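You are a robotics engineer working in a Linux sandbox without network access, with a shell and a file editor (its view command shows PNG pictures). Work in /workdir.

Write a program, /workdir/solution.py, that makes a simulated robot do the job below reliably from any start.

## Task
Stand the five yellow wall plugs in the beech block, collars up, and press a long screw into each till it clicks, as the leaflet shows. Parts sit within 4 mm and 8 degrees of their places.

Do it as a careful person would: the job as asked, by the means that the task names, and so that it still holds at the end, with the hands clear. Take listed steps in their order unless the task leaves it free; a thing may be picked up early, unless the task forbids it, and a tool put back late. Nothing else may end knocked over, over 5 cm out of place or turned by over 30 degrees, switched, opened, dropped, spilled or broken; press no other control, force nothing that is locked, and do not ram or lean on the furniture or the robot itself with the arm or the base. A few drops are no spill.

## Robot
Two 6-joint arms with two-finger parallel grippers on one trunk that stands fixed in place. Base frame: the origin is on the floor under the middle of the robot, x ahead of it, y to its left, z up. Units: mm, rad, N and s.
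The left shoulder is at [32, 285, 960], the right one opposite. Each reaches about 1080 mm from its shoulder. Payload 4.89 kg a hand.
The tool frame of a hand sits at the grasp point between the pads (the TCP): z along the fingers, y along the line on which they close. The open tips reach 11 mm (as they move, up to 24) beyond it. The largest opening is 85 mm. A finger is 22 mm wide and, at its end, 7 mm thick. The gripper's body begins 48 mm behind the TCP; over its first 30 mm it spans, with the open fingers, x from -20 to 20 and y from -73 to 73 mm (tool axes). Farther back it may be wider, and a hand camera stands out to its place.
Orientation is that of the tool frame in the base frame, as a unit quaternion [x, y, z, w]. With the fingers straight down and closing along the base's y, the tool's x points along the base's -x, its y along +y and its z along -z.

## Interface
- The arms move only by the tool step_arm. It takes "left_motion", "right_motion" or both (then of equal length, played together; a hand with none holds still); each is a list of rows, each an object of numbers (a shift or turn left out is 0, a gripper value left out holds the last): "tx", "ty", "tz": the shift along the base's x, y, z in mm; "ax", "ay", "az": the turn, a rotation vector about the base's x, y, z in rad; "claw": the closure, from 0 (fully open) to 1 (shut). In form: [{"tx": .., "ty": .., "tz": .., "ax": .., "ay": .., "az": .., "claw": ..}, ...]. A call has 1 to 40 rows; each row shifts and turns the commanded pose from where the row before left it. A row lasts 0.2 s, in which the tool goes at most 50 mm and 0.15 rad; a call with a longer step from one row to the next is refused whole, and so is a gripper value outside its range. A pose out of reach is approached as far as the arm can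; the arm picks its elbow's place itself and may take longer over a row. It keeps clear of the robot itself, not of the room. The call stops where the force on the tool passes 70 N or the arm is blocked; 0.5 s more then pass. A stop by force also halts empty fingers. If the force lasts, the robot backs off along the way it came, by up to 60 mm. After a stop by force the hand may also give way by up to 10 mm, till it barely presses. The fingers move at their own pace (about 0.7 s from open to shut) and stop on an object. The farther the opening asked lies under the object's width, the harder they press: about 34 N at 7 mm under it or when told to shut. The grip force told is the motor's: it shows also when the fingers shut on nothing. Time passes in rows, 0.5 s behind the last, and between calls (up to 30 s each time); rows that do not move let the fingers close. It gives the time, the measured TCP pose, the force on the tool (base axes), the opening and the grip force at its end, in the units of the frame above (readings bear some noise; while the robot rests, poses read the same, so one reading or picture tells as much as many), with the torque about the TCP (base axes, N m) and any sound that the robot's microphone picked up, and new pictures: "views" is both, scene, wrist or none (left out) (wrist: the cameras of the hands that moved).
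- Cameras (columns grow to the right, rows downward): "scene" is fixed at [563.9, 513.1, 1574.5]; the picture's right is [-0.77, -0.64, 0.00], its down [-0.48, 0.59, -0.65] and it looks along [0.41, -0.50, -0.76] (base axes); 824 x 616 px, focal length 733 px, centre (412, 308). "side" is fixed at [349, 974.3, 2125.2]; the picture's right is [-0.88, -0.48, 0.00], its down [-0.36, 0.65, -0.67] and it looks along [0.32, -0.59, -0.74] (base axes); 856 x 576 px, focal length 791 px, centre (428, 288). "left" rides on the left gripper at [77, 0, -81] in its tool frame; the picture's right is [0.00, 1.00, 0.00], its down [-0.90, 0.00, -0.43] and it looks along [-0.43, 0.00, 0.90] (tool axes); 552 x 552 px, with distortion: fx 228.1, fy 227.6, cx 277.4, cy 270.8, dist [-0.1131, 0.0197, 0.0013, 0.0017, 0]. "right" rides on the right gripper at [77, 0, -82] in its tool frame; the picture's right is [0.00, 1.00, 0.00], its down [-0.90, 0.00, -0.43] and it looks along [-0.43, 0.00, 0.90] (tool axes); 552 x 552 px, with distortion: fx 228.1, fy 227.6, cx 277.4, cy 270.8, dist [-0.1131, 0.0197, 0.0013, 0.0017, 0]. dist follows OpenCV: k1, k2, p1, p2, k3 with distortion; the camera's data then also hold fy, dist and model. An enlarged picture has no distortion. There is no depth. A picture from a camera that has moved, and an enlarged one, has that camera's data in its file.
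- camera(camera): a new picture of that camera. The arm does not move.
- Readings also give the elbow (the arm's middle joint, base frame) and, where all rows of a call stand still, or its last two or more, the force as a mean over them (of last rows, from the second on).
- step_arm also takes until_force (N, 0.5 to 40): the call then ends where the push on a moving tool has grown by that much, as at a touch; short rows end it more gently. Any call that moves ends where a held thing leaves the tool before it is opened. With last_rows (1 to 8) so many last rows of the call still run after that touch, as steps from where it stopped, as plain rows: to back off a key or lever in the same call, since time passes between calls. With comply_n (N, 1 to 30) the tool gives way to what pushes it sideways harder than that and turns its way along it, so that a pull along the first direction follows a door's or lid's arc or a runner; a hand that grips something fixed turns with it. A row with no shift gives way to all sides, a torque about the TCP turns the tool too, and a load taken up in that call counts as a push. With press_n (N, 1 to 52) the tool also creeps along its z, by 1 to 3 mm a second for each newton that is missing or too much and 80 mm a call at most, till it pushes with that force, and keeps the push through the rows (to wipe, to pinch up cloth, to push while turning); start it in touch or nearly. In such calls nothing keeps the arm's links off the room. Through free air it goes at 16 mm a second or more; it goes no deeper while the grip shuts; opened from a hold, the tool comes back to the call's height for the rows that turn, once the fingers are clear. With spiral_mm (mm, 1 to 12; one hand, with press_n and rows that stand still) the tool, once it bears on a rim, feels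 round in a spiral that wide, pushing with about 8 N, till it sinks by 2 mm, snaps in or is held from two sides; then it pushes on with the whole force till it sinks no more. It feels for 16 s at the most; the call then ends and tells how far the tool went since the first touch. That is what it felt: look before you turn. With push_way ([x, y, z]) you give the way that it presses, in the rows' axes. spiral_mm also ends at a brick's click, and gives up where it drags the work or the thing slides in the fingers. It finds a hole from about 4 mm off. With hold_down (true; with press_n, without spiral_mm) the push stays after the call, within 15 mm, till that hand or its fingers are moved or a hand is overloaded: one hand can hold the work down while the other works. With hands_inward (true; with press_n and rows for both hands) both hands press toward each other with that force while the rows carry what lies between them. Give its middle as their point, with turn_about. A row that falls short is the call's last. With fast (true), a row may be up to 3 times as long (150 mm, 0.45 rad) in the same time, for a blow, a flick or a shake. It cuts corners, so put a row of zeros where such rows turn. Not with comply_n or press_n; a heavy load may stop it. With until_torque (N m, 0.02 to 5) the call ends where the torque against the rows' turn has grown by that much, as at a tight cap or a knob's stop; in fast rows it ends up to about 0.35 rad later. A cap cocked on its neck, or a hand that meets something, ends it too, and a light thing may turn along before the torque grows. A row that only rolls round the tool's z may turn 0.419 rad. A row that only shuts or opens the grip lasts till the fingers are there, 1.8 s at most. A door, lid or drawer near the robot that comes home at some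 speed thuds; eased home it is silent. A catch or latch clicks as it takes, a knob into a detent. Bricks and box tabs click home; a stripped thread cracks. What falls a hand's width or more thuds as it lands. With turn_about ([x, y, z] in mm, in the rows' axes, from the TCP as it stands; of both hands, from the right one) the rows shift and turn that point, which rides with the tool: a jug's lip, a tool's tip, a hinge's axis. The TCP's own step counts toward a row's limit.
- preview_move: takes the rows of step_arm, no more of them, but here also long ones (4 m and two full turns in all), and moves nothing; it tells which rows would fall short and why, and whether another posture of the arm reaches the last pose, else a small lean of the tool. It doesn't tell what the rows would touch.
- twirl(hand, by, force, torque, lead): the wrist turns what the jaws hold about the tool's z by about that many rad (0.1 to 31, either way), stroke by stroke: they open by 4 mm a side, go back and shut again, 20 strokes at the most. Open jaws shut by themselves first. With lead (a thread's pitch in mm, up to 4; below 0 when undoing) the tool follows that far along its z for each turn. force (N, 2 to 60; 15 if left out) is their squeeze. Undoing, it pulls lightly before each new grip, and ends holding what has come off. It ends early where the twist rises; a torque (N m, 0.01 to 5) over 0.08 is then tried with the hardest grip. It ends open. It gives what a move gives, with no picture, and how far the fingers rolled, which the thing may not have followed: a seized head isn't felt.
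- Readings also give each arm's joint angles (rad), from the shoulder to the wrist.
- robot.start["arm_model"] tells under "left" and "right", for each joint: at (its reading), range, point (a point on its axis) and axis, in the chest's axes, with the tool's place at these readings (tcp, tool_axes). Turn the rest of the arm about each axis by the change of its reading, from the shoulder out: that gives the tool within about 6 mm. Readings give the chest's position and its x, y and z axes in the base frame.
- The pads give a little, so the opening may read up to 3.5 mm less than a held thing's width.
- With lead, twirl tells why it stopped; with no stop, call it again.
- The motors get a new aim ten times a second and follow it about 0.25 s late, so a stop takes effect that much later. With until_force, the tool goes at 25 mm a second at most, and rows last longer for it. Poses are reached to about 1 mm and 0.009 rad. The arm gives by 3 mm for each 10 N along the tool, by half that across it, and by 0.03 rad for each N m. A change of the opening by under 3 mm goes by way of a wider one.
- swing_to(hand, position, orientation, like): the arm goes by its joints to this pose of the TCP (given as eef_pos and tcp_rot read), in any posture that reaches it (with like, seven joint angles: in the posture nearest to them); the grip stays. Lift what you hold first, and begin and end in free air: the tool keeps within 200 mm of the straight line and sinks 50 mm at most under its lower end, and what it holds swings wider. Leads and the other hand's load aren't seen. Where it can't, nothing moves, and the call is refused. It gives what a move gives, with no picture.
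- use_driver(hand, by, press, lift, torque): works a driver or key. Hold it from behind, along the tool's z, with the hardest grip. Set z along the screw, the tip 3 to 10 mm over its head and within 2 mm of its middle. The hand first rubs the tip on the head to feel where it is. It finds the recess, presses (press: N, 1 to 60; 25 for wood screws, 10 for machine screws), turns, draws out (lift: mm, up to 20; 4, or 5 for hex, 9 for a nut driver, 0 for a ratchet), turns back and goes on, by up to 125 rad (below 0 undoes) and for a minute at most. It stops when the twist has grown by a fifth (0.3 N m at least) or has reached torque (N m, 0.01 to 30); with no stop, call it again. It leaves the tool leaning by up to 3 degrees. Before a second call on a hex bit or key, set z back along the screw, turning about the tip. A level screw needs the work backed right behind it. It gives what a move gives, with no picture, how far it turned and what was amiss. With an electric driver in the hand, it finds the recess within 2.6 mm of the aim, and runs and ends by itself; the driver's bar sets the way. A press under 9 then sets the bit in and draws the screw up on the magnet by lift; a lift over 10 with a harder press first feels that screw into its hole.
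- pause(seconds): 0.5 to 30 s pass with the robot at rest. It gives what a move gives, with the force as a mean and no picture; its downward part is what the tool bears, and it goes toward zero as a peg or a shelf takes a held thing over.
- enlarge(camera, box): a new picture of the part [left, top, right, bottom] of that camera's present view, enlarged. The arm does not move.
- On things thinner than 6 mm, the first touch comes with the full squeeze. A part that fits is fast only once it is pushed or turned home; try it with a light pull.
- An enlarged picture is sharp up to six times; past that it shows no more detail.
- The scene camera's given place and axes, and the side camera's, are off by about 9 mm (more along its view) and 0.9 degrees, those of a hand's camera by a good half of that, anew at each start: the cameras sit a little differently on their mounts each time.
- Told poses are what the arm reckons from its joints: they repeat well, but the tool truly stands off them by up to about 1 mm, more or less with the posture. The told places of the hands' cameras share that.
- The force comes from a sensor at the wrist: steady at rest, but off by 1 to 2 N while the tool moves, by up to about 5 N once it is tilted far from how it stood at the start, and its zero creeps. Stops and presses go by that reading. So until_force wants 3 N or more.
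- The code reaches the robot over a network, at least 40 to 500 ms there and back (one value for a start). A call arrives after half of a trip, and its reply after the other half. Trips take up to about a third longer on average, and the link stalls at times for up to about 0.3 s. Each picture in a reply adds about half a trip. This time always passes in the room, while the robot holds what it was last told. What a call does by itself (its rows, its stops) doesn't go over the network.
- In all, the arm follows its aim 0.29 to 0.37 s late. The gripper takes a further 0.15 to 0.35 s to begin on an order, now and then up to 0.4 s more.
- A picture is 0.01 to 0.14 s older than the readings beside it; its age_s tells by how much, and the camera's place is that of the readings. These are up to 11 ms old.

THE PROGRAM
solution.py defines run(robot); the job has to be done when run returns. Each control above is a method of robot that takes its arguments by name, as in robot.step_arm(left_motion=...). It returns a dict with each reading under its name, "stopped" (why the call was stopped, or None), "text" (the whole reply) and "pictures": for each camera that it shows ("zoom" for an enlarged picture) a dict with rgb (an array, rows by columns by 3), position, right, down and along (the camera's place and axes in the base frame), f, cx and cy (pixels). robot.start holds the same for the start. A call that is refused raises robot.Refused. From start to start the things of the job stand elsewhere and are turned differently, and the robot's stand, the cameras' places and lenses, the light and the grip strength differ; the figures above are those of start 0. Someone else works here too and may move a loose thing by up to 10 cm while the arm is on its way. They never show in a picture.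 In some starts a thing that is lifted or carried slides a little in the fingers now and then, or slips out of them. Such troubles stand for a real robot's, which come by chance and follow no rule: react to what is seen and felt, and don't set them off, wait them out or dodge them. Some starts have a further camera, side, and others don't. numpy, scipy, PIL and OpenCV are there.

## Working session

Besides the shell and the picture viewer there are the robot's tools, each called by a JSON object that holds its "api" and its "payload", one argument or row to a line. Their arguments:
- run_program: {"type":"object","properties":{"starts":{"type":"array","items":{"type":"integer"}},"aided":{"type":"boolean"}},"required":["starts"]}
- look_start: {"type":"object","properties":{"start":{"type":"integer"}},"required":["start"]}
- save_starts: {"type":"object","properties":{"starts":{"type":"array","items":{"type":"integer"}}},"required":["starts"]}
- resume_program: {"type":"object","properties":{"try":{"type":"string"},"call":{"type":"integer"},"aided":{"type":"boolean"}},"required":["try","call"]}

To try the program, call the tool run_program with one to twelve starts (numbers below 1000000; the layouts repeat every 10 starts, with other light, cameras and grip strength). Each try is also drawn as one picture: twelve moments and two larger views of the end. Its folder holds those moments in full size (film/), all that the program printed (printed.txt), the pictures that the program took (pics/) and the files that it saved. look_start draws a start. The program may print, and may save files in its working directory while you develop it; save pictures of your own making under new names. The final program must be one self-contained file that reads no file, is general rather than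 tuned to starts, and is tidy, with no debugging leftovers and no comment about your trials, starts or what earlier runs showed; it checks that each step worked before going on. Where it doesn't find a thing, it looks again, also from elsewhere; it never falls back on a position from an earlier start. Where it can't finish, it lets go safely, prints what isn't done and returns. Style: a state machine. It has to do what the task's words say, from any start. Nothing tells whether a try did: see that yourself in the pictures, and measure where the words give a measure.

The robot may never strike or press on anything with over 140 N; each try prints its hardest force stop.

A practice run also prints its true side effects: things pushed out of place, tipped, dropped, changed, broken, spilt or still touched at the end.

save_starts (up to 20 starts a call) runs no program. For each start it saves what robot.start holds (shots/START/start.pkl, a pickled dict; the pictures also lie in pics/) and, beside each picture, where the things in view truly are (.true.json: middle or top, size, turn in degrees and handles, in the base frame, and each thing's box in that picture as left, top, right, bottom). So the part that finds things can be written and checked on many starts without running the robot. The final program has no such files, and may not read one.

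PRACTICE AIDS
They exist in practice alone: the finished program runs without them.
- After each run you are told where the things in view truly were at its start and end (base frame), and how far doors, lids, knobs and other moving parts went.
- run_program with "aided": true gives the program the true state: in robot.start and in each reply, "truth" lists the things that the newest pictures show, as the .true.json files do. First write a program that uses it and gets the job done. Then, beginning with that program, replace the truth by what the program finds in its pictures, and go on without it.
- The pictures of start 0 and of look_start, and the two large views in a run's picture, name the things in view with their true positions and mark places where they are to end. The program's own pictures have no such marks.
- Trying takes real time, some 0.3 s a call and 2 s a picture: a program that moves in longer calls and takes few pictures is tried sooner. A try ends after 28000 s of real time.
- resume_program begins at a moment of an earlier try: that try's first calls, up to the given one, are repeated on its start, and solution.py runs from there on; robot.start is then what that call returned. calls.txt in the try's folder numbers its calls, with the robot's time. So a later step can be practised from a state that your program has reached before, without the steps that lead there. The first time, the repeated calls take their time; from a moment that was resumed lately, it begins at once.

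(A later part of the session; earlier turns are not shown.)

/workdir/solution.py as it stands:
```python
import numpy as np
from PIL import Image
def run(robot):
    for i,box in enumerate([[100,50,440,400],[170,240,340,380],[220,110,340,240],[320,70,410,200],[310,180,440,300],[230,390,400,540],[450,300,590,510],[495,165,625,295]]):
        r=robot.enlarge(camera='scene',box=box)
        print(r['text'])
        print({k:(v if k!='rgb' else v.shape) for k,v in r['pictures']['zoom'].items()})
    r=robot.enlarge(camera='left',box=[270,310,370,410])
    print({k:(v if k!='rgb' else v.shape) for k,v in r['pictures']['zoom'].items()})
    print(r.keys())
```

View /workdir/pics/a.png

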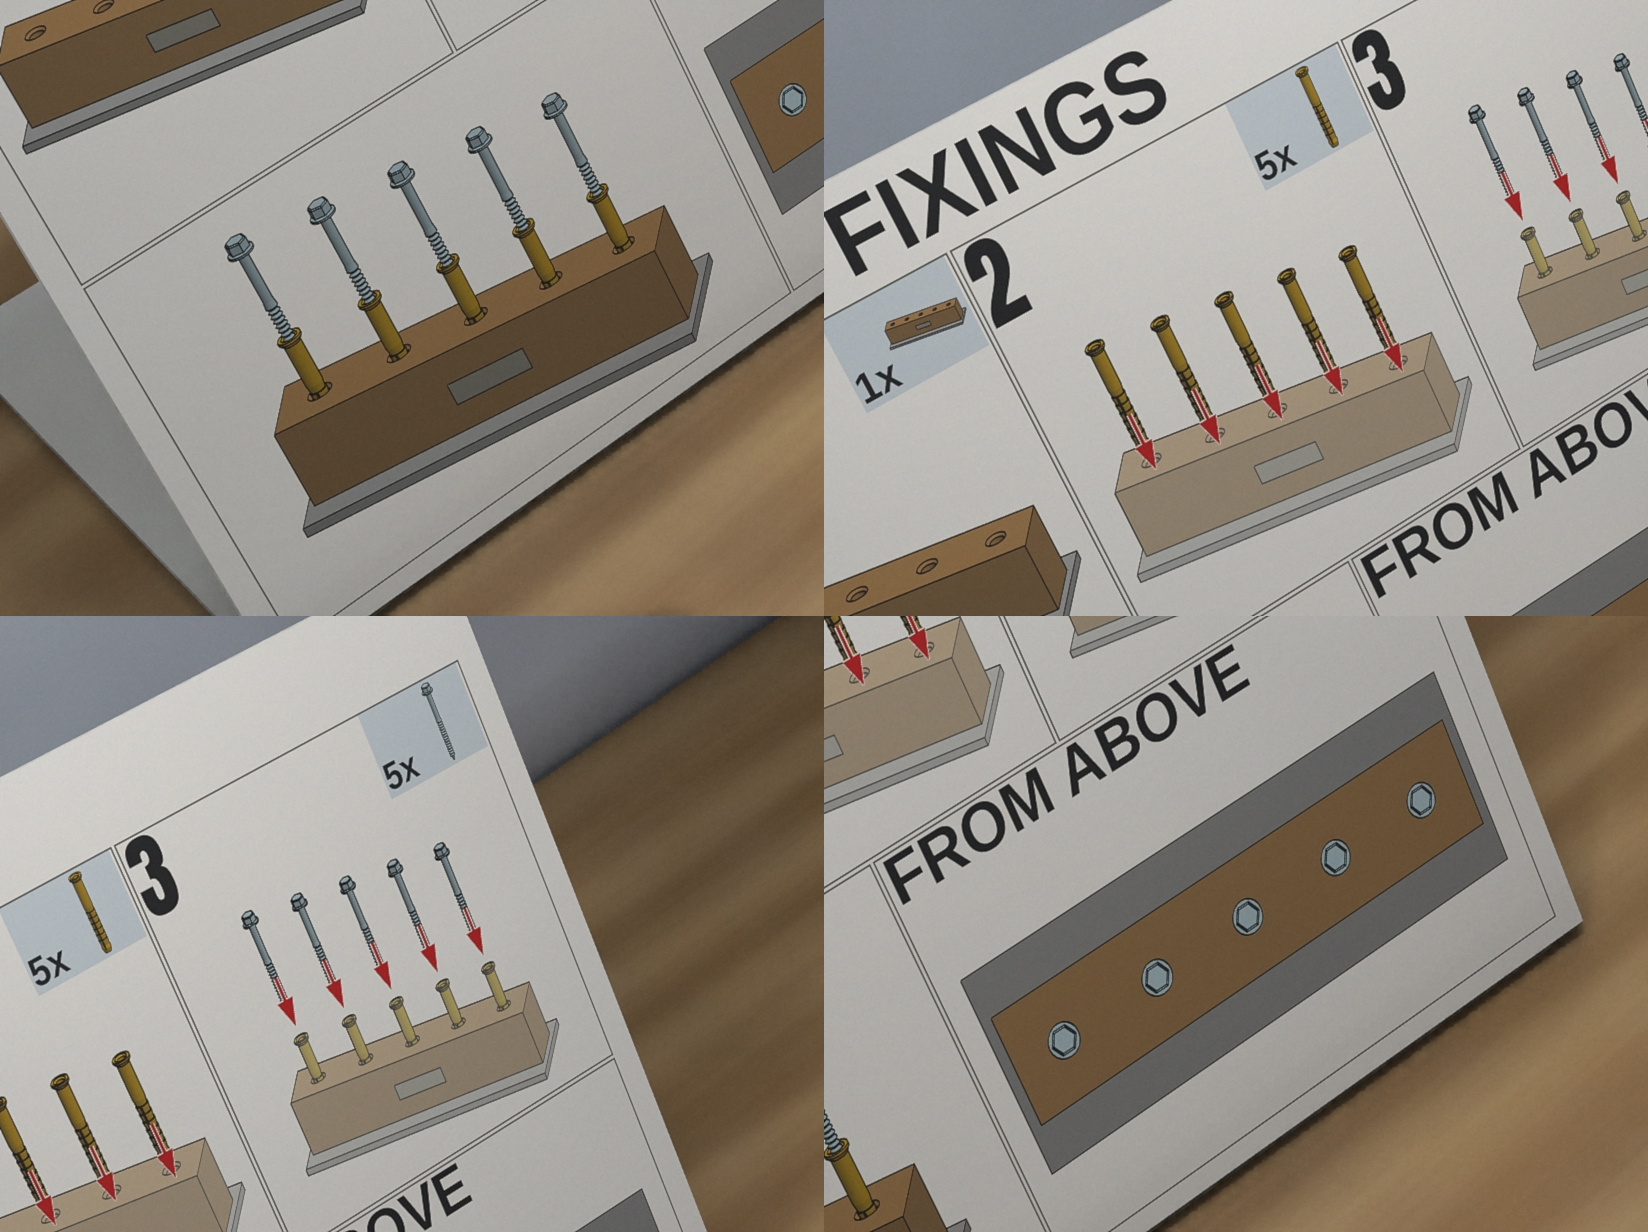

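View /workdir/pics/b.png

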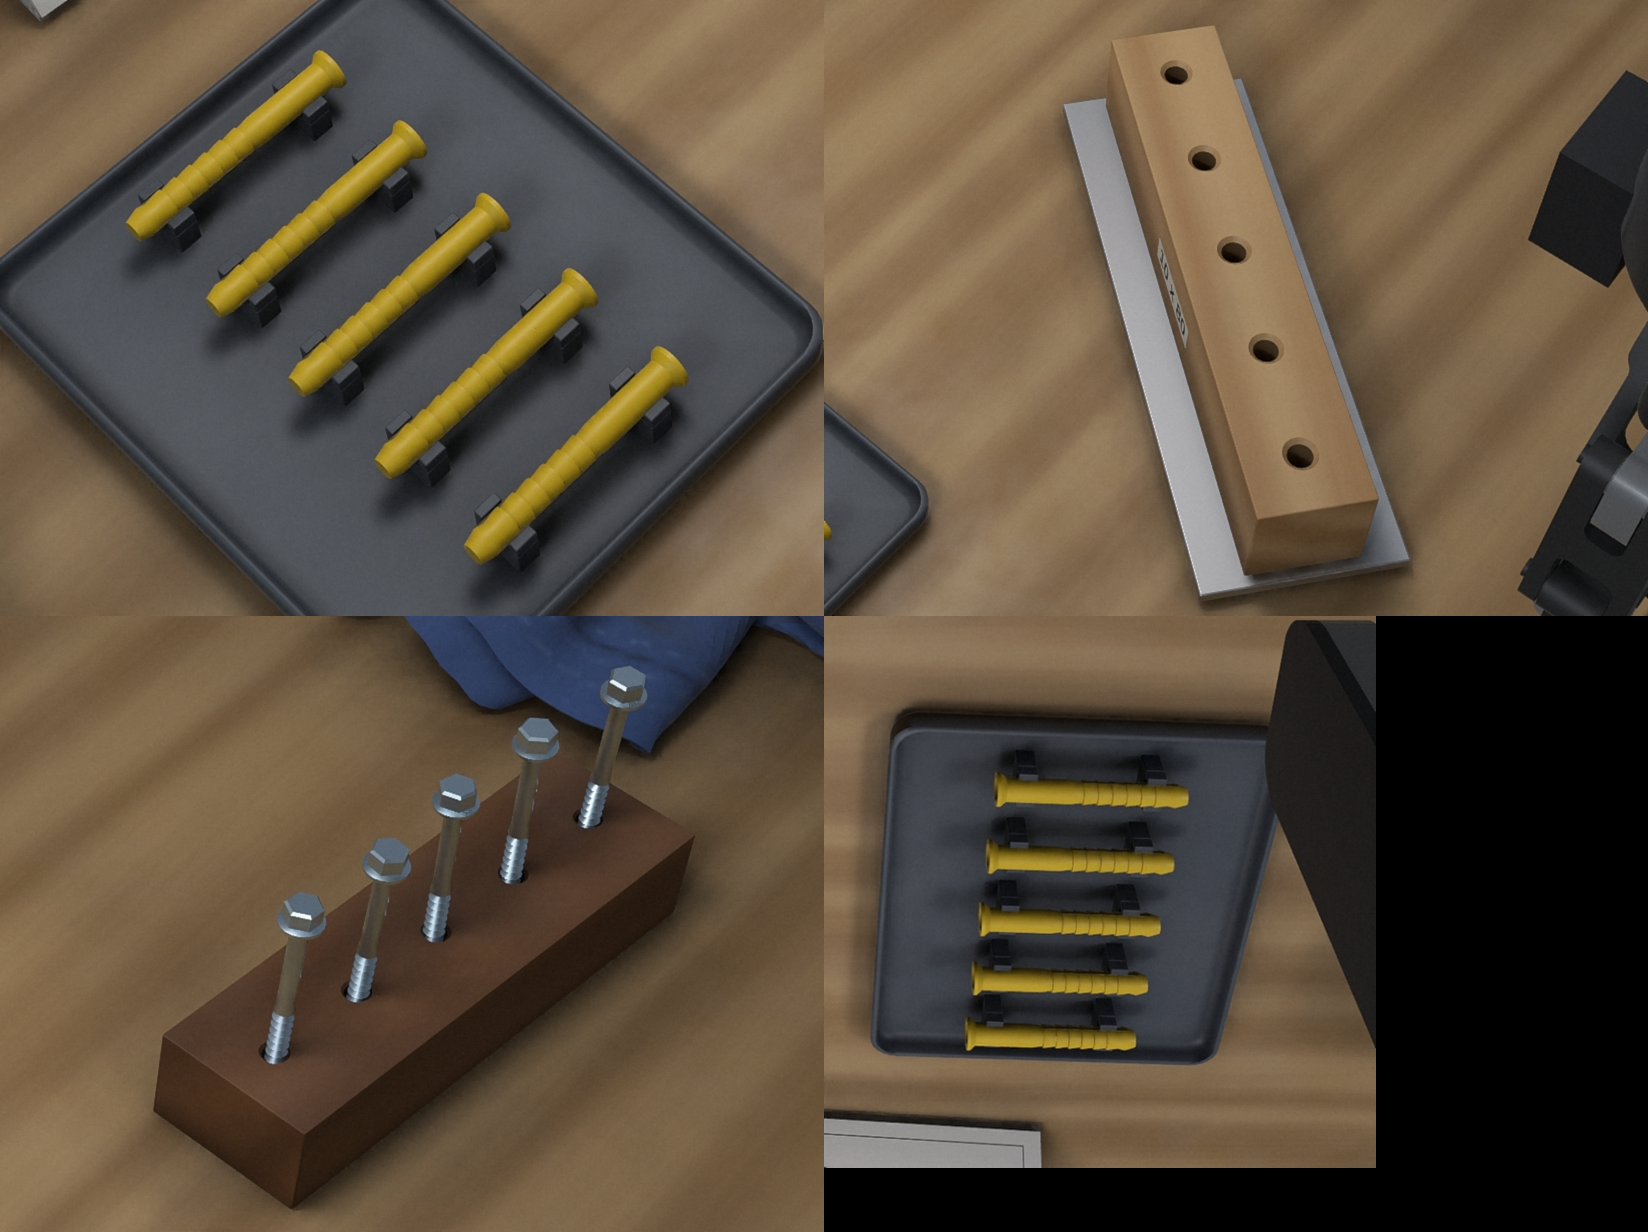

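```bash
cd /workdir; mkdir -p dev
cat > dev/kin.py <<'E'
import numpy as np
from scipy.spatial.transform import Rotation as Rot
def unit(v):
    v=np.asarray(v,float); return v/np.linalg.norm(v)
def rot(axis,a): return Rot.from_rotvec(unit(axis)*a).as_matrix()
def sang(a,b,axis): return np.arctan2(np.dot(np.cross(a,b),axis),np.dot(a,b))
class Kin:
    def __init__(s,m,chest):
        k=[0,1,3,4,5,6]
        s.q0=np.array(m['at'])[k]; s.lim=np.array(m['range'])[k]
        s.P=np.array(m['point'])[k]+chest; s.A=np.array([unit(m['axis'][i]) for i in k])
        s.p0=np.array(m['tcp'])+chest; s.R0=Rot.from_matrix(np.array(m['tool_axes']).T).as_matrix()
        P,A=s.P,s.A
        s.W0=P[4]+A[4]*np.dot(P[5]-P[4],A[4])
        s.L6=np.linalg.norm(s.p0-s.W0); s.L5=abs(np.dot(s.W0-P[4],A[4]))
        s.n0=A[1]; s.d=np.dot(s.W0-P[0],s.n0)
        pl=lambda v:v-s.n0*np.dot(v,s.n0)
        s.up0=pl(P[2]-P[1]); s.fo0=pl(P[3]-P[2]); s.L2=np.linalg.norm(s.up0); s.L3=np.linalg.norm(s.fo0)
        s.ref=s._ang(s.p0,s.R0)
        Z=np.array([0,0,1.]); u=unit(np.cross(s.R0[:,2],s.n0))
        s.sg=np.sign([A[0]@Z,A[1]@s.n0,A[2]@s.n0,A[3]@s.n0,A[4]@u,A[5]@s.R0[:,2]])
    def _ang(s,p,R):
        z=R[:,2]; W=p-s.L6*z; v=W-s.P[0]; r=np.hypot(v[0],v[1])
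        psi=np.arctan2(v[1],v[0])-np.arcsin(s.d/r)
        n=np.array([-np.sin(psi),np.cos(psi),0]); f=np.array([np.cos(psi),np.sin(psi),0])
        u=unit(np.cross(z,n)); e=v-s.L5*u; x,h=e@f,e[2]; D=np.hypot(x,h)
        c=(D*D-s.L2**2-s.L3**2)/(2*s.L2*s.L3)
        if abs(c)>1: return None
        el=np.arccos(c); sh=-np.arctan2(h,x)-np.arctan2(s.L3*np.sin(el),s.L2+s.L3*np.cos(el))
        w1=-np.arctan2(u[2],u@f)-sh-el
        return np.array([psi,sh,el,w1,sang(n,z,u),sang(u,-R[:,0],z)])
    def ik(s,p,R):
        a=s._ang(p,R)
        if a is None: return None
        q=s.q0+s.sg*(a-s.ref); mid=s.lim.mean(1)
        return mid+(q-mid+np.pi)%(2*np.pi)-np.pi
    def fk(s,q):
        R=np.eye(3); t=np.zeros(3); pts=[]
        for P,A,d in zip(s.P,s.A,q-s.q0):
            pts.append(R@P+t); Ri=rot(A,d); t=t+R@(P-Ri@P); R=R@Ri
        return R@s.p0+t,R@s.R0,np.array(pts)
E
cat > dev/reach.py <<'E'
import sys; sys.path.insert(0,'/workdir/dev')
from kin import *
import pickle
np.set_printoptions(precision=2,suppress=True)
d=pickle.load(open('/workdir/shots/0/start.pkl','rb'))
K={h:Kin(d['arm_model'][h],np.array(d['chest position'])) for h in ('left','right')}
for h,k in K.items():
    print(h,k.L2,k.L3,k.L5,k.L6,k.d,k.sg)
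    for i in range(3):
        q=k.q0+np.random.uniform(-.6,.6,6); p,R,_=k.fk(q); print(q-k.ik(p,R))
k=K['left']
for c in [(870,268),(946,264),(984,263),(1022,261),(1031,291),(1019,384),(1070,300)]:
    print(c)
    for a in (0,20,30,35,45,60):
        for phi in range(0,60,1):
            t=np.array([0,1.,0]); dn=np.array([np.sin(np.radians(phi)),0,-np.cos(np.radians(phi))])
            z=np.cos(np.radians(a))*dn+np.sin(np.radians(a))*t
            x=np.cos(np.radians(a))*t-np.sin(np.radians(a))*dn
            R=np.c_[x,np.cross(z,x),z]
            p=np.array([*c,759])-z*15
            q=k.ik(p,R)
            if q is not None and q[2]>0.3:
                print('   a',a,'phi',phi,q); break
E
python3 dev/reach.py
```

```text
left 424.99141889489465 392.01830232772954 99.98999354150237 242.13001855872488 -134.00436130355033 [-1.  1.  1. -1.  1. -1.]
[ 0.  0. -0. -0.  0. -0.]
[ 0. -0.  0.  0.  0.  0.]
[-0.  0. -0. -0.  0. -0.]
right 425.0420641379867 392.0148593222367 100.04436580561438 242.03003484880432 134.0338853526301 [ 1.  1.  1. -1. -1.  1.]
[ 0.  0. -0.  0.  0.  0.]
[ 0. -0.  0. -0. -0.  0.]
[ 0.  0. -0. -0.  0.  0.]
(870, 268)
   a 0 phi 0 [ 0.02  1.01  1.01  2.02  1.57 -1.55]
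   a 20 phi 0 [ 0.13  1.08  0.9   1.93  1.92 -1.43]
   a 30 phi 0 [ 0.18  1.13  0.83  1.86  2.09 -1.37]
   a 35 phi 0 [ 0.2   1.16  0.79  1.81  2.17 -1.33]
   a 45 phi 0 [ 0.24  1.23  0.69  1.7   2.33 -1.24]
   a 60 phi 0 [ 0.28  1.37  0.49  1.41  2.55 -1.04]
(946, 264)
   a 0 phi 0 [ 0.02  1.26  0.5   1.76  1.57 -1.55]
   a 20 phi 1 [ 0.12  1.36  0.33  1.66  1.92 -1.44]
   a 30 phi 4 [ 0.17  1.39  0.32  1.68  2.1  -1.38]
   a 35 phi 6 [ 0.19  1.4   0.33  1.7   2.19 -1.34]
   a 45 phi 11 [ 0.23  1.44  0.32  1.72  2.37 -1.24]
   a 60 phi 26 [ 0.28  1.51  0.33  1.77  2.67 -0.99]
(984, 263)
   a 0 phi 5 [ 0.03  1.36  0.31  1.76  1.57 -1.55]
   a 20 phi 10 [ 0.12  1.39  0.32  1.83  1.94 -1.44]
   a 30 phi 14 [ 0.17  1.42  0.31  1.88  2.13 -1.38]
   a 35 phi 17 [ 0.19  1.43  0.33  1.92  2.23 -1.34]
   a 45 phi 25 [ 0.23  1.48  0.32  2.01  2.43 -1.24]
(1022, 261)
   a 0 phi 14 [ 0.03  1.39  0.31  1.95  1.58 -1.54]
   a 20 phi 21 [ 0.13  1.41  0.35  2.08  1.96 -1.44]
   a 30 phi 27 [ 0.17  1.46  0.34  2.17  2.17 -1.38]
   a 35 phi 31 [ 0.2   1.5   0.31  2.21  2.27 -1.35]
(1031, 291)
   a 0 phi 15 [-0.01  1.4   0.31  1.97  1.57 -1.58]
   a 20 phi 21 [ 0.09  1.42  0.33  2.08  1.95 -1.48]
   a 30 phi 27 [ 0.14  1.46  0.33  2.19  2.15 -1.42]
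   a 35 phi 31 [ 0.16  1.5   0.31  2.24  2.26 -1.39]
(1019, 384)
   a 0 phi 10 [-0.11  1.38  0.31  1.86  1.55 -1.68]
   a 20 phi 13 [-0.01  1.4   0.33  1.96  1.92 -1.58]
   a 30 phi 16 [ 0.03  1.43  0.33  2.02  2.1  -1.53]
   a 35 phi 18 [ 0.05  1.45  0.31  2.05  2.2  -1.51]
   a 45 phi 25 [ 0.09  1.51  0.3   2.16  2.39 -1.45]
(1070, 300)
   a 0 phi 26 [-0.02  1.43  0.34  2.22  1.56 -1.58]
   a 20 phi 34 [ 0.08  1.48  0.32  2.37  1.97 -1.5 ]
   a 30 phi 49 [ 0.13  1.58  0.3   2.68  2.19 -1.46]
```

```bash
cd /workdir; cat > dev/exlib.py <<'E'
import pickle, json
np.set_printoptions(precision=2,suppress=True,linewidth=200)
DOWN=np.diag([-1.,1,-1])
def frame(z,x):
    z=unit(z); x=unit(np.asarray(x,float)-z*np.dot(x,z)); return np.c_[x,np.cross(z,x),z]
class H:
    def __init__(s,robot,name):
        s.r=robot; s.n=name; s.last=robot.start; s.k=Kin(robot.start['arm_model'][name],np.array(robot.start['chest position']))
    @property
    def p(s): return np.array(s.last[s.n+'_eef_pos'])
    @property
    def R(s): return Rot.from_quat(s.last[s.n+'_tcp_rot']).as_matrix()
    def rows(s,rows,tag='',**kw):
        for i in range(0,len(rows),40):
            s.last=s.r.step_arm(**{s.n+'_motion':rows[i:i+40]},**kw)
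        L=s.last; n=s.n
        extra={k:v for k,v in L.items() if not (k.startswith(('left_','right_','chest')) or k in('text','pictures','truth','time_s','stopped'))}
        print(tag,n,'t',L['time_s'],'p',s.p,'F',L[n+'_wrist_force'],'T',L[n+'_torque'],'w',L[n+'_grip_width'],L[n+'_grasp_force'],'stop',L['stopped'],extra)
        return L
    def go(s,p,R=None,claw=None,v=40,w=0.14,tag='',**kw):
        R=s.R if R is None else R
        d=np.asarray(p,float)-s.p; a=Rot.from_matrix(R@s.R.T).as_rotvec()
        n=max(1,int(np.ceil(max(np.linalg.norm(d)/v,np.linalg.norm(a)/w))))
        row=dict(zip(('tx','ty','tz','ax','ay','az'),map(float,np.r_[d,a]/n)))
        if claw is not None: row['claw']=claw
        return s.rows([dict(row) for _ in range(n)],tag,**kw)
    def claw(s,c,tag='',**kw): return s.rows([{'claw':c}],tag,**kw)
def proj(pic,P):
    d=np.asarray(P,float)-pic['position']; z=d@pic['along']
    x,y=d@pic['right']/z,d@pic['down']/z
    if 'dist' in pic:
        k1,k2,p1,p2,_=pic['dist']; r2=x*x+y*y; g=1+k1*r2+k2*r2*r2
        x,y=x*g+2*p1*x*y+p2*(r2+2*x*x),y*g+p1*(r2+2*y*y)+2*p2*x*y
    return np.stack([pic['cx']+pic['f']*x,pic['cy']+pic.get('fy',pic['f'])*y],-1)
def camnow(h):
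    pic=dict(h.r.start['pictures'][h.n]); s=h.r.start
    R0=Rot.from_quat(s[h.n+'_tcp_rot']).as_matrix(); D=h.R@R0.T
    pic['position']=h.p+D@(pic['position']-np.array(s[h.n+'_eef_pos']))
    for k in('right','down','along'): pic[k]=D@pic[k]
    return pic
def zoom(robot,cam,P,half):
    pic=robot.start['pictures'][cam] if isinstance(cam,str) else camnow(cam)
    u,v=proj(pic,P); hh,ww=pic['rgb'].shape[:2]
    r=half*pic['f']/np.linalg.norm(np.asarray(P)-pic['position'])
    box=[int(max(0,u-r)),int(max(0,v-r)),int(min(ww,u+r)),int(min(hh,v+r))]
    try: return robot.enlarge(camera=cam if isinstance(cam,str) else cam.n,box=box)
    except robot.Refused as e: print('refused',box,e)
def truth(r,name):
    T=r['truth']; T=T['things'] if isinstance(T,dict) else T
    return [t for t in T if t['name']==name]
def show(r,name):
    if r and 'truth' in r: print('   ',[(t['centre'],t['yaw'],t['tilt'],t['foot_top_z']) for t in truth(r,name)])
E
cat > dev/mk.sh <<'E'
#!/bin/bash
cd /workdir; cat dev/kin.py dev/exlib.py dev/$1 > solution.py
E
chmod +x dev/mk.sh
cat > dev/mont.py <<'E'
import sys,glob,os
from PIL import Image,ImageDraw
# usage: mont.py out cols cellw files...
out,c,w=sys.argv[1],int(sys.argv[2]),int(sys.argv[3]); fs=sys.argv[4:]
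ims=[Image.open(f).convert('RGB') for f in fs]
ims=[i.resize((w,int(i.size[1]*w/i.size[0])),Image.LANCZOS) for i in ims]
h=max(i.size[1] for i in ims)
W=Image.new('RGB',(w*c,h*((len(ims)+c-1)//c)))
for k,(i,f) in enumerate(zip(ims,fs)):
    ImageDraw.Draw(i).text((3,3),os.path.basename(f),fill=(255,0,255)); W.paste(i,((k%c)*w,(k//c)*h))
W.save(out)
E
cat > dev/e1.py <<'E'
def run(robot):
    L,R=H(robot,'left'),H(robot,'right')
    print(robot.start['truth'] if not isinstance(robot.start['truth'],list) else robot.start['truth'][:2])
    # right camera looks at the left gripper, level
    Rr=frame([0,np.cos(.45),-np.sin(.45)],[0,0,-1])
    R.go([700,-150,1050],frame([0,0,-1],[0,-1,0]))
    R.go([700,-60,1050],Rr)
    L.go([700,230,980],DOWN,claw=0.75)
    zoom(robot,R,L.p+[0,0,90],170)
    zoom(robot,R,L.p+[0,0,20],60)
    L.go([700,230,980],frame([0,0,-1],[0,1,0]))
    zoom(robot,R,L.p+[0,0,90],170)
    zoom(robot,R,L.p+[0,0,20],70)
    L.claw(1.0)
    zoom(robot,R,L.p+[0,0,20],70)
    L.claw(0.0)
    zoom(robot,R,L.p+[0,0,20],90)
    R.go([600,-250,1050],frame([0,0,-1],[0,-1,0]))
    for c in (1.0,0.88,0.75,0.6):
        L.go([760,260,775],claw=c)
        L.go([760,260,750],v=1,until_force=4,tag='table %.2f'%c)
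        print(L.last['text'] if c==1 else '')
    L.go([760,260,850],claw=1)
    L.go([868,208,800]); L.go([868,208,777])
    L.go([868,208,750],v=1,until_force=4,tag='tray')
    L.go([868,208,880],claw=0)
    L.go([800,268,830],frame([1,0,-1.0],[0,0,1]) if 0 else DOWN)
    zoom(robot,L,[870,268,759],60)
E
dev/mk.sh e1.py
```

```text
(no output)
```

{"api": "run_program", "payload": {
  "starts": [0],
  "aided": true
}}

```text
start 0: the program ran to its end; ended at 49 s after 28 calls; force stops 0; side effects: none; picture: runs/003_start0/film.png
truly, at the start (base frame, mm): beech plug block middle [803.0, 31.0, 769.0], turned 140.0 degrees; yellow wall plug middle [870.0, 268.0, 759.0], turned -4.0 degrees; yellow wall plug middle [908.0, 266.0, 759.0], turned -4.0 degrees; yellow wall plug middle [946.0, 264.0, 759.0], turned -4.0 degrees; yellow wall plug middle [984.0, 263.0, 759.0], turned -4.0 degrees; yellow wall plug middle [1022.0, 261.0, 759.0], turned -4.0 degrees; long frame screw middle [929.0, -187.0, 793.0], turned -97.0 degrees; long frame screw middle [924.0, -225.0, 793.0], turned -74.0 degrees; long frame screw middle [921.0, -264.0, 793.0], turned -51.0 degrees; long frame screw middle [916.0, -304.0, 793.0], turned -28.0 degrees; long frame screw middle [910.0, -344.0, 793.0], turned -5.0 degrees
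truly, at the end (base frame, mm): beech plug block middle [803.0, 31.0, 769.0], turned 140.0 degrees; yellow wall plug middle [870.0, 268.0, 759.0], turned -4.0 degrees; yellow wall plug middle [908.0, 266.0, 759.0], turned -4.0 degrees; yellow wall plug middle [946.0, 264.0, 759.0], turned -4.0 degrees; yellow wall plug middle [984.0, 263.0, 759.0], turned -4.0 degrees; yellow wall plug middle [1022.0, 261.0, 759.0], turned -4.0 degrees; long frame screw middle [929.0, -187.0, 793.0], turned -97.0 degrees; long frame screw middle [924.0, -225.0, 793.0], turned -74.0 degrees; long frame screw middle [921.0, -264.0, 793.0], turned -51.0 degrees; long frame screw middle [916.0, -304.0, 793.0], turned -28.0 degrees; long frame screw middle [910.0, -344.0, 793.0], turned -5.0 degrees; grey plug tray middle [946.0, 264.0, 749.0], turned -93.0 degrees; teal t-shirt middle [977.0, 519.0, 777.0], its own corners (two of the hem, then the upper outer ends) [[977.0, 439.0, 742.0], [966.0, 513.0, 741.0], [1071.0, 568.0, 741.0], [894.0, 465.0, 741.0]], the middle of its top edge [991.0, 603.0, 745.0], 19% lying open; brown screw stand middle [920.0, -265.0, 758.0], turned -97.0 degrees; frame fixings leaflet middle [1190.0, 45.0, 873.0], turned -95.0 degrees
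96, -4.538]}
table 0.75 left t 32.4 p [759.5 260.1 764.3] F [-0.2, -0.1, 0.5] T [0.01, -0.01, 0.0] w 20.7 0.1 stop stopped in row 14 (left hand): the force on the tool changed by as much as was asked; the commanded pose now lies on the row's line, as far along as the tool got {"left joints allow a turn about the tool's z of": [1.396, -4.538], 'stopped in row 14 (left hand)': "the force on the tool changed by as much as was asked; the commanded pose now lies on the row's line, as far along as the tool got"}

 left t 33.9 p [759.6 260.1 774.5] F [-0.1, 0.2, -0.5] T [-0.03, -0.02, -0.03] w 33.9 0.0 stop None {"left joints allow a turn about the tool's z of": [1.396, -4.538]}
table 0.60 left t 37.5 p [760.1 260.  763.4] F [-0.3, 0.0, 0.4] T [0.01, -0.02, -0.01] w 33.9 0.1 stop stopped in row 15 (left hand): the force on the tool changed by as much as was asked; the commanded pose now lies on the row's line, as far along as the tool got {"left joints allow a turn about the tool's z of": [1.396, -4.538], 'stopped in row 15 (left hand)': "the force on the tool changed by as much as was asked; the commanded pose now lies on the row's line, as far along as the tool got"}

 left t 38.9 p [760.2 260.  850.2] F [-0.3, 0.5, -0.6] T [-0.07, -0.06, -0.01] w 0.0 27.6 stop None {"left joints allow a turn about the tool's z of": [1.396, -4.538]}
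 left t 40.4 p [866.9 207.8 799.8] F [0.5, 0.0, 0.4] T [0.0, 0.06, 0.0] w 0.0 27.6 stop None {"left joints allow a turn about the tool's z of": [1.571, -4.538]}
 left t 41.2 p [868.7 208.5 776.8] F [0.0, 0.3, 0.1] T [-0.04, -0.02, 0.0] w 0.0 27.0 stop None {"left joints allow a turn about the tool's z of": [1.571, -4.538]}
tray left t 44.4 p [869.3 208.5 768.1] F [-0.3, 0.2, 0.6] T [-0.01, -0.03, -0.01] w 0.0 27.6 stop stopped in row 13 (left hand): the force on the tool changed by as much as was asked; the commanded pose now lies on the row's line, as far along as the tool got {"left joints allow a turn about the tool's z of": [1.571, -4.538], 'stopped in row 13 (left hand)': "the force on the tool changed by as much as was asked; the commanded pose now lies on the row's line, as far along as the tool got"}
 left t 45.7 p [867.4 208.2 879.9] F [1.0, 0.2, -0.7] T [-0.02, 0.13, 0.0] w 85.1 0.0 stop None {"left joints allow a turn about the tool's z of": [1.571, -4.538]}
 left t 48.9 p [800.6 268.  829.5] F [0.1, 0.4, -0.1] T [-0.04, 0.01, -0.02] w 85.1 0.0 stop None {"left joints allow a turn about the tool's z of": [2.967, -2.967]}
```

```bash
cd /workdir; cut -c1-130 runs/003_start0/printed.txt | head -60; python3 dev/mont.py pics/a.png 3 552 $(ls runs/003_start0/pics/*zoom.png | head -6)
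```

```text
[{'name': 'beech plug block', 'centre': [803.0, 31.0, 769.0], 'size': [260.0, 90.0, 58.0], 'yaw': 140.0, 'tilt': 0, 'foot_top_z': 
 right t 3.1 p [ 699.5 -150.1 1049.5] F [0.1, -0.2, -0.4] T [0.02, 0.01, 0.0] w 85.1 0.0 stop None {"right joints allow a turn abo
 right t 5.5 p [ 700.7  -59.7 1050.9] F [-0.5, -0.6, -0.2] T [0.17, -0.01, -0.11] w 85.1 0.0 stop None {"right joints allow a turn
 left t 7.6 p [700.  229.7 979.9] F [0.0, 0.0, 0.0] T [-0.01, 0.0, -0.01] w 21.3 0.1 stop None {"left joints allow a turn about th
 left t 10.9 p [700.  229.7 979.4] F [-0.5, 0.2, 0.2] T [-0.04, -0.09, -0.01] w 21.3 0.0 stop None {"left joints allow a turn abou
 left t 12.5 p [700.  229.7 979.4] F [0.2, -0.1, -0.3] T [0.02, 0.02, -0.02] w 0.0 25.6 stop None {"left joints allow a turn about
 left t 14.5 p [700.  229.7 979.4] F [0.4, 0.2, -0.1] T [-0.03, 0.06, -0.02] w 85.1 0.0 stop None {"left joints allow a turn about
 right t 17.0 p [ 599.4 -249.8 1050.4] F [0.1, -0.2, -0.4] T [0.01, 0.03, -0.01] w 85.1 0.1 stop None {"right joints allow a turn 
 left t 18.9 p [760.1 260.7 775.2] F [0.1, -0.2, -0.1] T [0.01, 0.0, 0.0] w 0.0 27.4 stop None {"left joints allow a turn about th
table 1.00 left t 22.5 p [759.9 260.7 763.9] F [0.0, 0.2, 0.5] T [-0.03, 0.01, -0.01] w 0.0 27.1 stop stopped in row 15 (left hand
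time_s: 22.5
left_eef_pos: [759.9, 260.7, 763.9]
left_tcp_rot: [0.705, 0.709, -0.001, -0.003]
left_wrist_force: [0.0, 0.2, 0.5]
left_torque: [-0.03, 0.01, -0.01]
left_grip_width: 0.0
left_grasp_force: 27.1
left_joint angles: [0.037, 0.799, 0.0, 1.463, 2.255, 1.574, -1.529]
left_elbow: [364.0, 401.9, 1256.1]
right_eef_pos: [599.7, -249.7, 1050.3]
right_tcp_rot: [-0.707, 0.708, 0.002, 0.002]
right_wrist_force: [0.2, -0.3, -0.3]
right_torque: [0.05, 0.03, -0.01]
right_grip_width: 85.1
right_grasp_force: 0.1
right_joint angles: [0.063, 0.159, 0.0, 1.637, 1.796, 1.564, -1.504]
right_elbow: [126.9, -408.9, 1380.3]
left joints allow a turn about the tool's z of: [1.396, -4.538]
chest position: [0.0, -0.1, 959.9]
chest axes: [[1.0, 0.0, 0.0], [0.0, 1.0, 0.0], [0.0, 0.0, 1.0]]
stopped in row 15 (left hand): the force on the tool changed by as much as was asked; the commanded pose now lies on the row's lin
 left t 24.0 p [760.  259.5 774.7] F [0.4, -0.1, -0.4] T [0.02, 0.07, -0.01] w 10.1 0.0 stop None {"left joints allow a turn about
table 0.88 left t 27.4 p [760.3 259.4 764.4] F [-0.1, 0.3, 0.6] T [-0.03, 0.04, -0.01] w 10.1 0.0 stop stopped in row 14 (left han

 left t 29.0 p [759.5 260.3 774.7] F [0.4, 0.0, -0.4] T [0.01, 0.05, -0.02] w 20.7 0.0 stop None {"left joints allow a turn about 
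table 0.75 left t 32.4 p [759.5 260.1 764.3] F [-0.2, -0.1, 0.5] T [0.01, -0.01, 0.0] w 20.7 0.1 stop stopped in row 14 (left hand

 left t 33.9 p [759.6 260.1 774.5] F [-0.1, 0.2, -0.5] T [-0.03, -0.02, -0.03] w 33.9 0.0 stop None {"left joints allow a turn abo
table 0.60 left t 37.5 p [760.1 260.  763.4] F [-0.3, 0.0, 0.4] T [0.01, -0.02, -0.01] w 33.9 0.1 stop stopped in row 15 (left han

 left t 38.9 p [760.2 260.  850.2] F [-0.3, 0.5, -0.6] T [-0.07, -0.06, -0.01] w 0.0 27.6 stop None {"left joints allow a turn abo
 left t 40.4 p [866.9 207.8 799.8] F [0.5, 0.0, 0.4] T [0.0, 0.06, 0.0] w 0.0 27.6 stop None {"left joints allow a turn about the 
 left t 41.2 p [868.7 208.5 776.8] F [0.0, 0.3, 0.1] T [-0.04, -0.02, 0.0] w 0.0 27.0 stop None {"left joints allow a turn about t
tray left t 44.4 p [869.3 208.5 768.1] F [-0.3, 0.2, 0.6] T [-0.01, -0.03, -0.01] w 0.0 27.6 stop stopped in row 13 (left hand): t
 left t 45.7 p [867.4 208.2 879.9] F [1.0, 0.2, -0.7] T [-0.02, 0.13, 0.0] w 85.1 0.0 stop None {"left joints allow a turn about t
 left t 48.9 p [800.6 268.  829.5] F [0.1, 0.4, -0.1] T [-0.04, 0.01, -0.02] w 85.1 0.0 stop None {"left joints allow a turn about
```

View /workdir/pics/a.png

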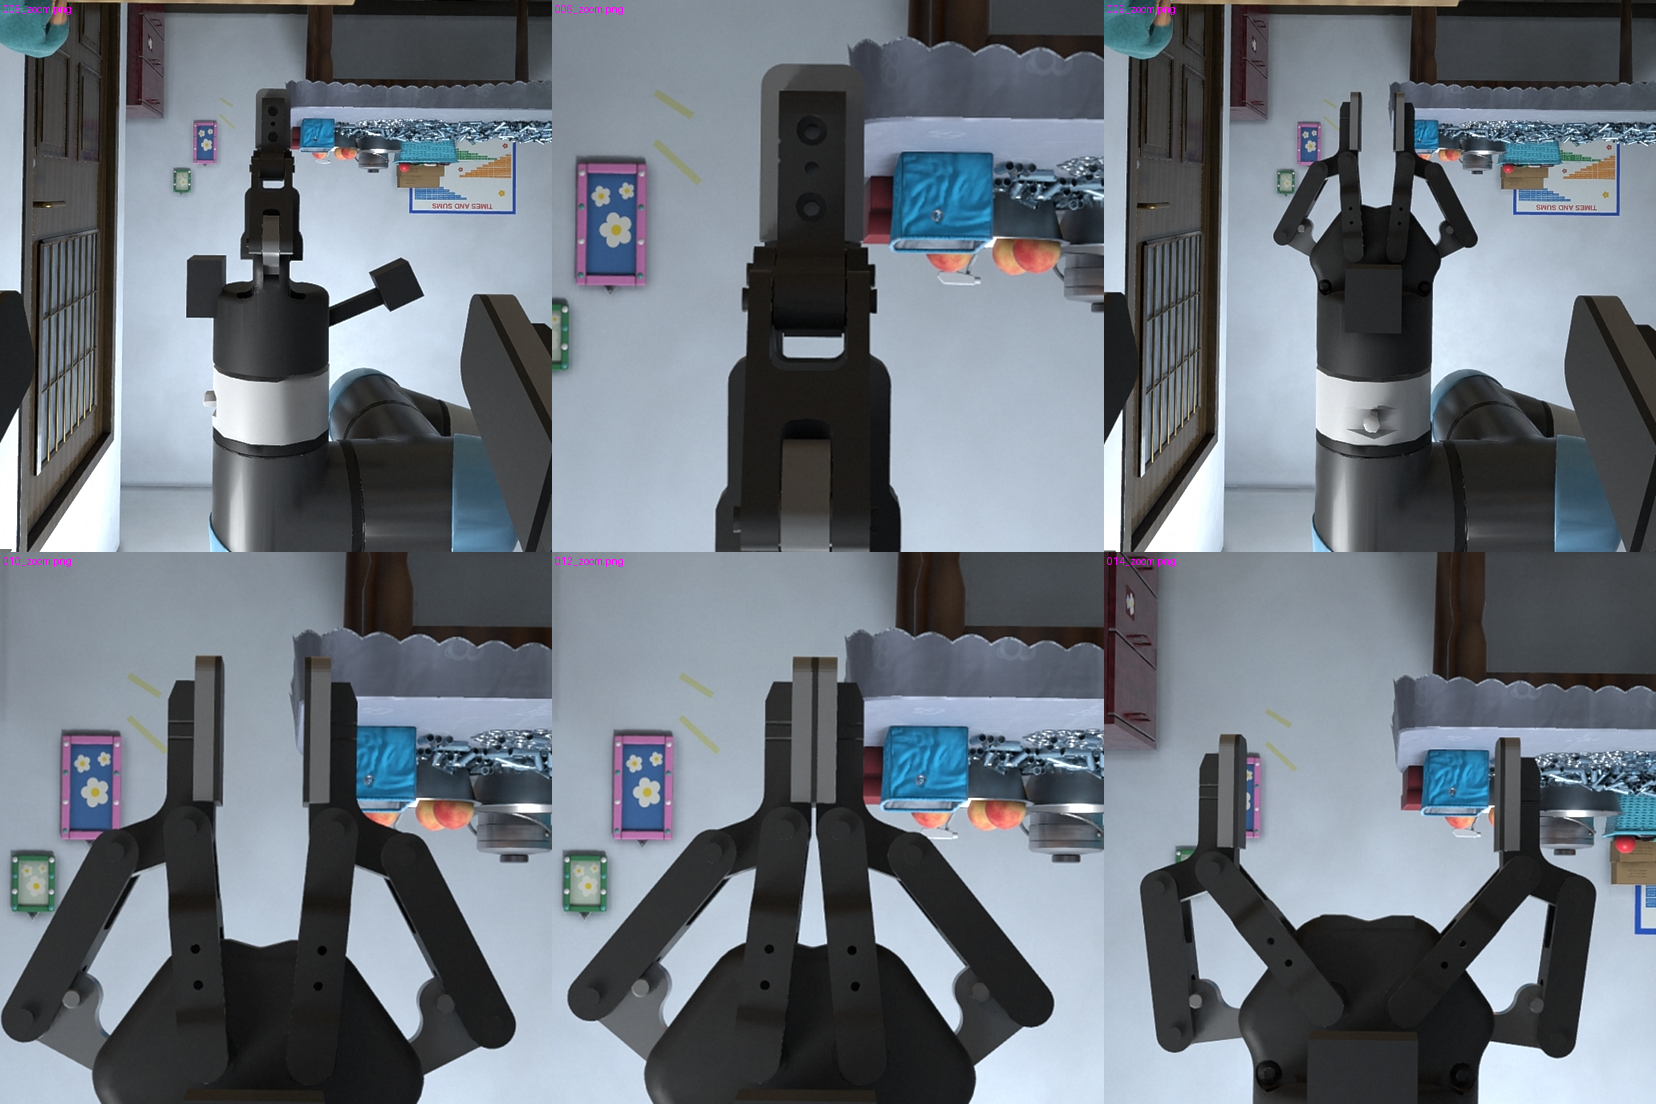

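```bash
cd /workdir
python3 - <<'E'
import re
s=open('/workdir/dev/exlib.py').read()
s=s.replace("k.startswith(('left_','right_','chest'))","k.startswith(('left','right','chest','stopped'))").replace("'stop',L['stopped'],extra","'stop',(L['stopped'] or '')[:70],extra")
s+='''
def grasp(P,t,e,beta,h):
    b=np.radians(beta); t=unit(t); e=unit(e-t*np.dot(e,t))
    z=np.cos(b)*t+np.sin(b)*e; x=np.sin(b)*t-np.cos(b)*e
    return np.asarray(P,float)+h*e-24*z, frame(z,x)
def az(a): return np.array([np.cos(np.radians(a)),np.sin(np.radians(a)),0])
UP=np.array([0,0,1.])
def lookat(h,P,dist,azim,elev,up=False):
    # pose of tool so that camera looks at P, P lying 12 deg off the optical axis, away from the fingers
    v=np.cos(np.radians(elev))*az(azim)-np.sin(np.radians(elev))*UP
    side=np.sin(np.radians(elev))*az(azim)+np.cos(np.radians(elev))*UP
    if not up: side=-side
    g=np.radians(5)
    z=np.cos(g)*v+np.sin(g)*side; R=frame(z,side)
    return np.asarray(P,float)-v*dist-R@np.array([77,0,-81.]),R
'''
open('/workdir/dev/exlib.py','w').write(s)
E
cat > dev/e2.py <<'E'
def run(robot):
    L,R=H(robot,'left'),H(robot,'right')
    c=np.array([870,268,759.]); t=az(86)
    L.go(*lookat(L,c+[30,0,0],230,0,88)); zoom(robot,L,c+[19,0,0],55)
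    B=np.array([803,31,798.]); holes=[B+az(140)*50*i for i in range(-2,3)]
    hole=holes[0]
    R.go(*lookat(R,hole+[0,0,20],330,70,35,up=True))
    e=np.sin(np.radians(5))*az(-4)-np.cos(np.radians(5))*UP
    p,Rg=grasp(c-t*2,t,e,60,6)
    L.go(p-e*60,Rg,claw=1-20/85)
    L.go(p,Rg,v=10,until_force=5); L.go(p,Rg)
    zoom(robot,'scene',c,70); zoom(robot,L,c+t*20,45)
    L.claw(1.0); zoom(robot,L,c+t*20,45)
    L.go(L.p+[0,0,130]); r=zoom(robot,L,c+t*20+[0,0,130],45); show(r,'yellow wall plug')
    p,Rg=grasp(hole+UP*(42+10),-UP,az(30),60,6)
    L.go(p+UP*50,Rg); L.go(p,Rg); L.go(p,Rg)
    zoom(robot,L,hole+UP*15,50); r=zoom(robot,R,hole+UP*40,70); show(r,'yellow wall plug')
    for i in range(4):
        L.go(L.p-UP*10,v=2,until_force=8,tag='in')
    r=zoom(robot,R,hole+UP*40,70); show(r,'yellow wall plug')
    L.claw(1-24/85)
    r=zoom(robot,R,hole+UP*40,70); show(r,'yellow wall plug')
    L.go(L.p-L.R[:,2]*80); r=zoom(robot,R,hole+UP*20,50); show(r,'yellow wall plug')
    L.go([600,300,1050],DOWN)
    # screw
    s=np.array([910,-344,839.])
    p,Rg=grasp(s-UP*32,-UP,az(10),55,8)
    R.go([700,-344,950],Rg)
    R.go(p-Rg[:,2]*70,Rg,claw=1-22/85); zoom(robot,R,s-UP*35,55)
    R.go(p,Rg,v=10,until_force=5); R.go(p,Rg)
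    R.claw(1.0); zoom(robot,R,s-UP*50,45)
    R.go(R.p+UP*50,v=10); R.go(R.p+UP*70)
    r=zoom(robot,R,s+UP*60,45); show(r,'long frame screw')
    top=hole+UP*30
    p,Rg=grasp(top+UP*(93-32+8),-UP,az(25),55,8)
    R.go(p+UP*40,Rg); R.go(p,Rg); R.go(p,Rg)
    L.go(*lookat(L,top+[0,0,20],330,-60,35,up=True))
    zoom(robot,R,top+UP*15,50); r=zoom(robot,L,top+UP*40,70); show(r,'long frame screw')
E
dev/mk.sh e2.py
```

```text
(no output)
```

{"api": "run_program", "payload": {
  "starts": [0],
  "aided": true
}}

```text
start 0: the program ran to its end; ended at 61 s after 43 calls; force stops 0; side effects: frame screw is still touched; picture: runs/004_start0/film.png
truly, at the start (base frame, mm): beech plug block middle [803.0, 31.0, 769.0], turned 140.0 degrees; yellow wall plug middle [870.0, 268.0, 759.0], turned -4.0 degrees; yellow wall plug middle [908.0, 266.0, 759.0], turned -4.0 degrees; yellow wall plug middle [946.0, 264.0, 759.0], turned -4.0 degrees; yellow wall plug middle [984.0, 263.0, 759.0], turned -4.0 degrees; yellow wall plug middle [1022.0, 261.0, 759.0], turned -4.0 degrees; long frame screw middle [929.0, -187.0, 793.0], turned -97.0 degrees; long frame screw middle [924.0, -225.0, 793.0], turned -74.0 degrees; long frame screw middle [921.0, -264.0, 793.0], turned -51.0 degrees; long frame screw middle [916.0, -304.0, 793.0], turned -28.0 degrees; long frame screw middle [910.0, -344.0, 793.0], turned -5.0 degrees
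truly, at the end (base frame, mm): beech plug block middle [803.0, 31.0, 769.0], turned 140.0 degrees; yellow wall plug middle [880.0, -34.0, 796.0], turned 40.0 degrees; yellow wall plug middle [908.0, 266.0, 759.0], turned -4.0 degrees; yellow wall plug middle [946.0, 264.0, 759.0], turned -4.0 degrees; yellow wall plug middle [983.0, 263.0, 759.0], turned -4.0 degrees; yellow wall plug middle [1021.0, 261.0, 759.0], turned -4.0 degrees; long frame screw middle [929.0, -187.0, 793.0], turned -97.0 degrees; long frame screw middle [924.0, -225.0, 793.0], turned -74.0 degrees; long frame screw middle [921.0, -264.0, 793.0], turned -51.0 degrees; long frame screw middle [916.0, -304.0, 793.0], turned -28.0 degrees; long frame screw middle [880.0, -33.0, 882.0], turned 17.0 degrees; grey plug tray middle [946.0, 264.0, 749.0], turned -93.0 degrees; brown screw stand middle [920.0, -265.0, 758.0], turned -97.0 degrees; frame fixings leaflet middle [1190.0, 45.0, 873.0], turned -95.0 degrees; teal t-shirt middle [977.0, 519.0, 777.0], its own corners (two of the hem, then the upper outer ends) [[977.0, 439.0, 742.0], [966.0, 513.0, 741.0], [1071.0, 568.0, 741.0], [894.0, 465.0, 741.0]], the middle of its top edge [991.0, 603.0, 745.0], 19% lying open
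 767.0]), ([1021.0, 261.0, 759.0], -4.0, 90, [751.0, 767.0])]
 left t 32.5 p [867.2 -40.8 821.9] F [0.3, -0.8, -0.3] T [0.08, 0.02, 0.03] w 24.1 0.0 stop  {}
    [([880.0, -34.0, 796.0], 40.0, 0, [756.0, 836.0]), ([908.0, 266.0, 759.0], -4.0, 90, [751.0, 767.0]), ([946.0, 264.0, 759.0], -4.0, 90, [751.0, 767.0]), ([983.0, 263.0, 759.0], -4.0, 90, [751.0, 767.0]), ([1021.0, 261.0, 759.0], -4.0, 90, [751.0, 767.0])]
 left t 33.7 p [807.6 -74.6 861.2] F [1.0, -0.1, -0.8] T [0.06, 0.04, -0.01] w 24.1 0.1 stop  {}
    [([880.0, -34.0, 796.0], 40.0, 0, [756.0, 836.0]), ([908.0, 266.0, 759.0], -4.0, 90, [751.0, 767.0]), ([946.0, 264.0, 759.0], -4.0, 90, [751.0, 767.0]), ([983.0, 263.0, 759.0], -4.0, 90, [751.0, 767.0]), ([1021.0, 261.0, 759.0], -4.0, 90, [751.0, 767.0])]
 left t 37.1 p [ 599.4  298.7 1050.2] F [0.0, -0.2, -0.3] T [0.05, 0.0, -0.01] w 24.1 0.1 stop  {}
 right t 41.6 p [ 699.3 -343.1  949.5] F [-0.1, -2.3, -2.5] T [0.22, -0.21, 0.23] w 85.1 0.0 stop  {}
 right t 43.3 p [ 841.7 -356.1  860.6] F [-1.5, -2.4, -1.8] T [0.2, -0.24, 0.24] w 22.1 0.1 stop  {}
 right t 47.0 p [ 898.6 -346.4  821.1] F [-0.5, -1.9, -1.8] T [0.17, -0.16, 0.2] w 22.1 0.1 stop  {}
 right t 47.9 p [ 899.2 -345.8  820.9] F [-0.2, -1.7, -1.5] T [0.15, -0.11, 0.17] w 22.1 0.0 stop  {}
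 right t 49.2 p [ 899.2 -345.7  820.9] F [-0.2, -1.4, -1.2] T [0.14, -0.08, 0.15] w 6.7 33.2 stop  {}
 right t 51.0 p [ 898.6 -345.9  870.5] F [0.8, -2.4, -2.9] T [0.24, -0.16, 0.26] w 6.7 34.0 stop  {}
 right t 52.1 p [ 898.8 -345.9  940.8] F [-0.1, -1.8, -2.4] T [0.18, -0.18, 0.16] w 6.7 33.0 stop  {}
    [([929.0, -187.0, 793.0], -97.0, 2, [746.0, 839.0]), ([924.0, -225.0, 793.0], -74.0, 1, [746.0, 839.0]), ([921.0, -264.0, 793.0], -51.0, 1, [746.0, 839.0]), ([916.0, -304.0, 793.0], -28.0, 1, [746.0, 839.0]), ([910.0, -344.0, 913.0], 2.0, 1, [866.0, 959.0])]
 right t 54.7 p [868.5 -37.4 950.1] F [0.7, -1.9, -1.8] T [0.24, -0.03, 0.2] w 6.7 33.0 stop  {}
 right t 55.6 p [869.5 -38.4 911.1] F [-0.3, -1.7, -2.2] T [0.24, -0.16, 0.16] w 6.7 33.1 stop  {}
 right t 56.5 p [869.  -37.9 910.7] F [-0.2, -1.8, -1.7] T [0.22, -0.1, 0.15] w 6.7 33.0 stop  {}
 left t 60.6 p [760.6 172.8 929.6] F [-0.6, 0.1, 1.9] T [0.12, 0.13, 0.07] w 24.1 0.0 stop  {}
    [([929.0, -187.0, 793.0], -97.0, 2, [746.0, 839.0]), ([924.0, -225.0, 793.0], -74.0, 1, [746.0, 839.0]), ([921.0, -264.0, 793.0], -51.0, 1, [746.0, 839.0]), ([916.0, -304.0, 793.0], -28.0, 1, [746.0, 839.0]), ([880.0, -33.0, 882.0], 17.0, 2, [836.0, 929.0])]
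```

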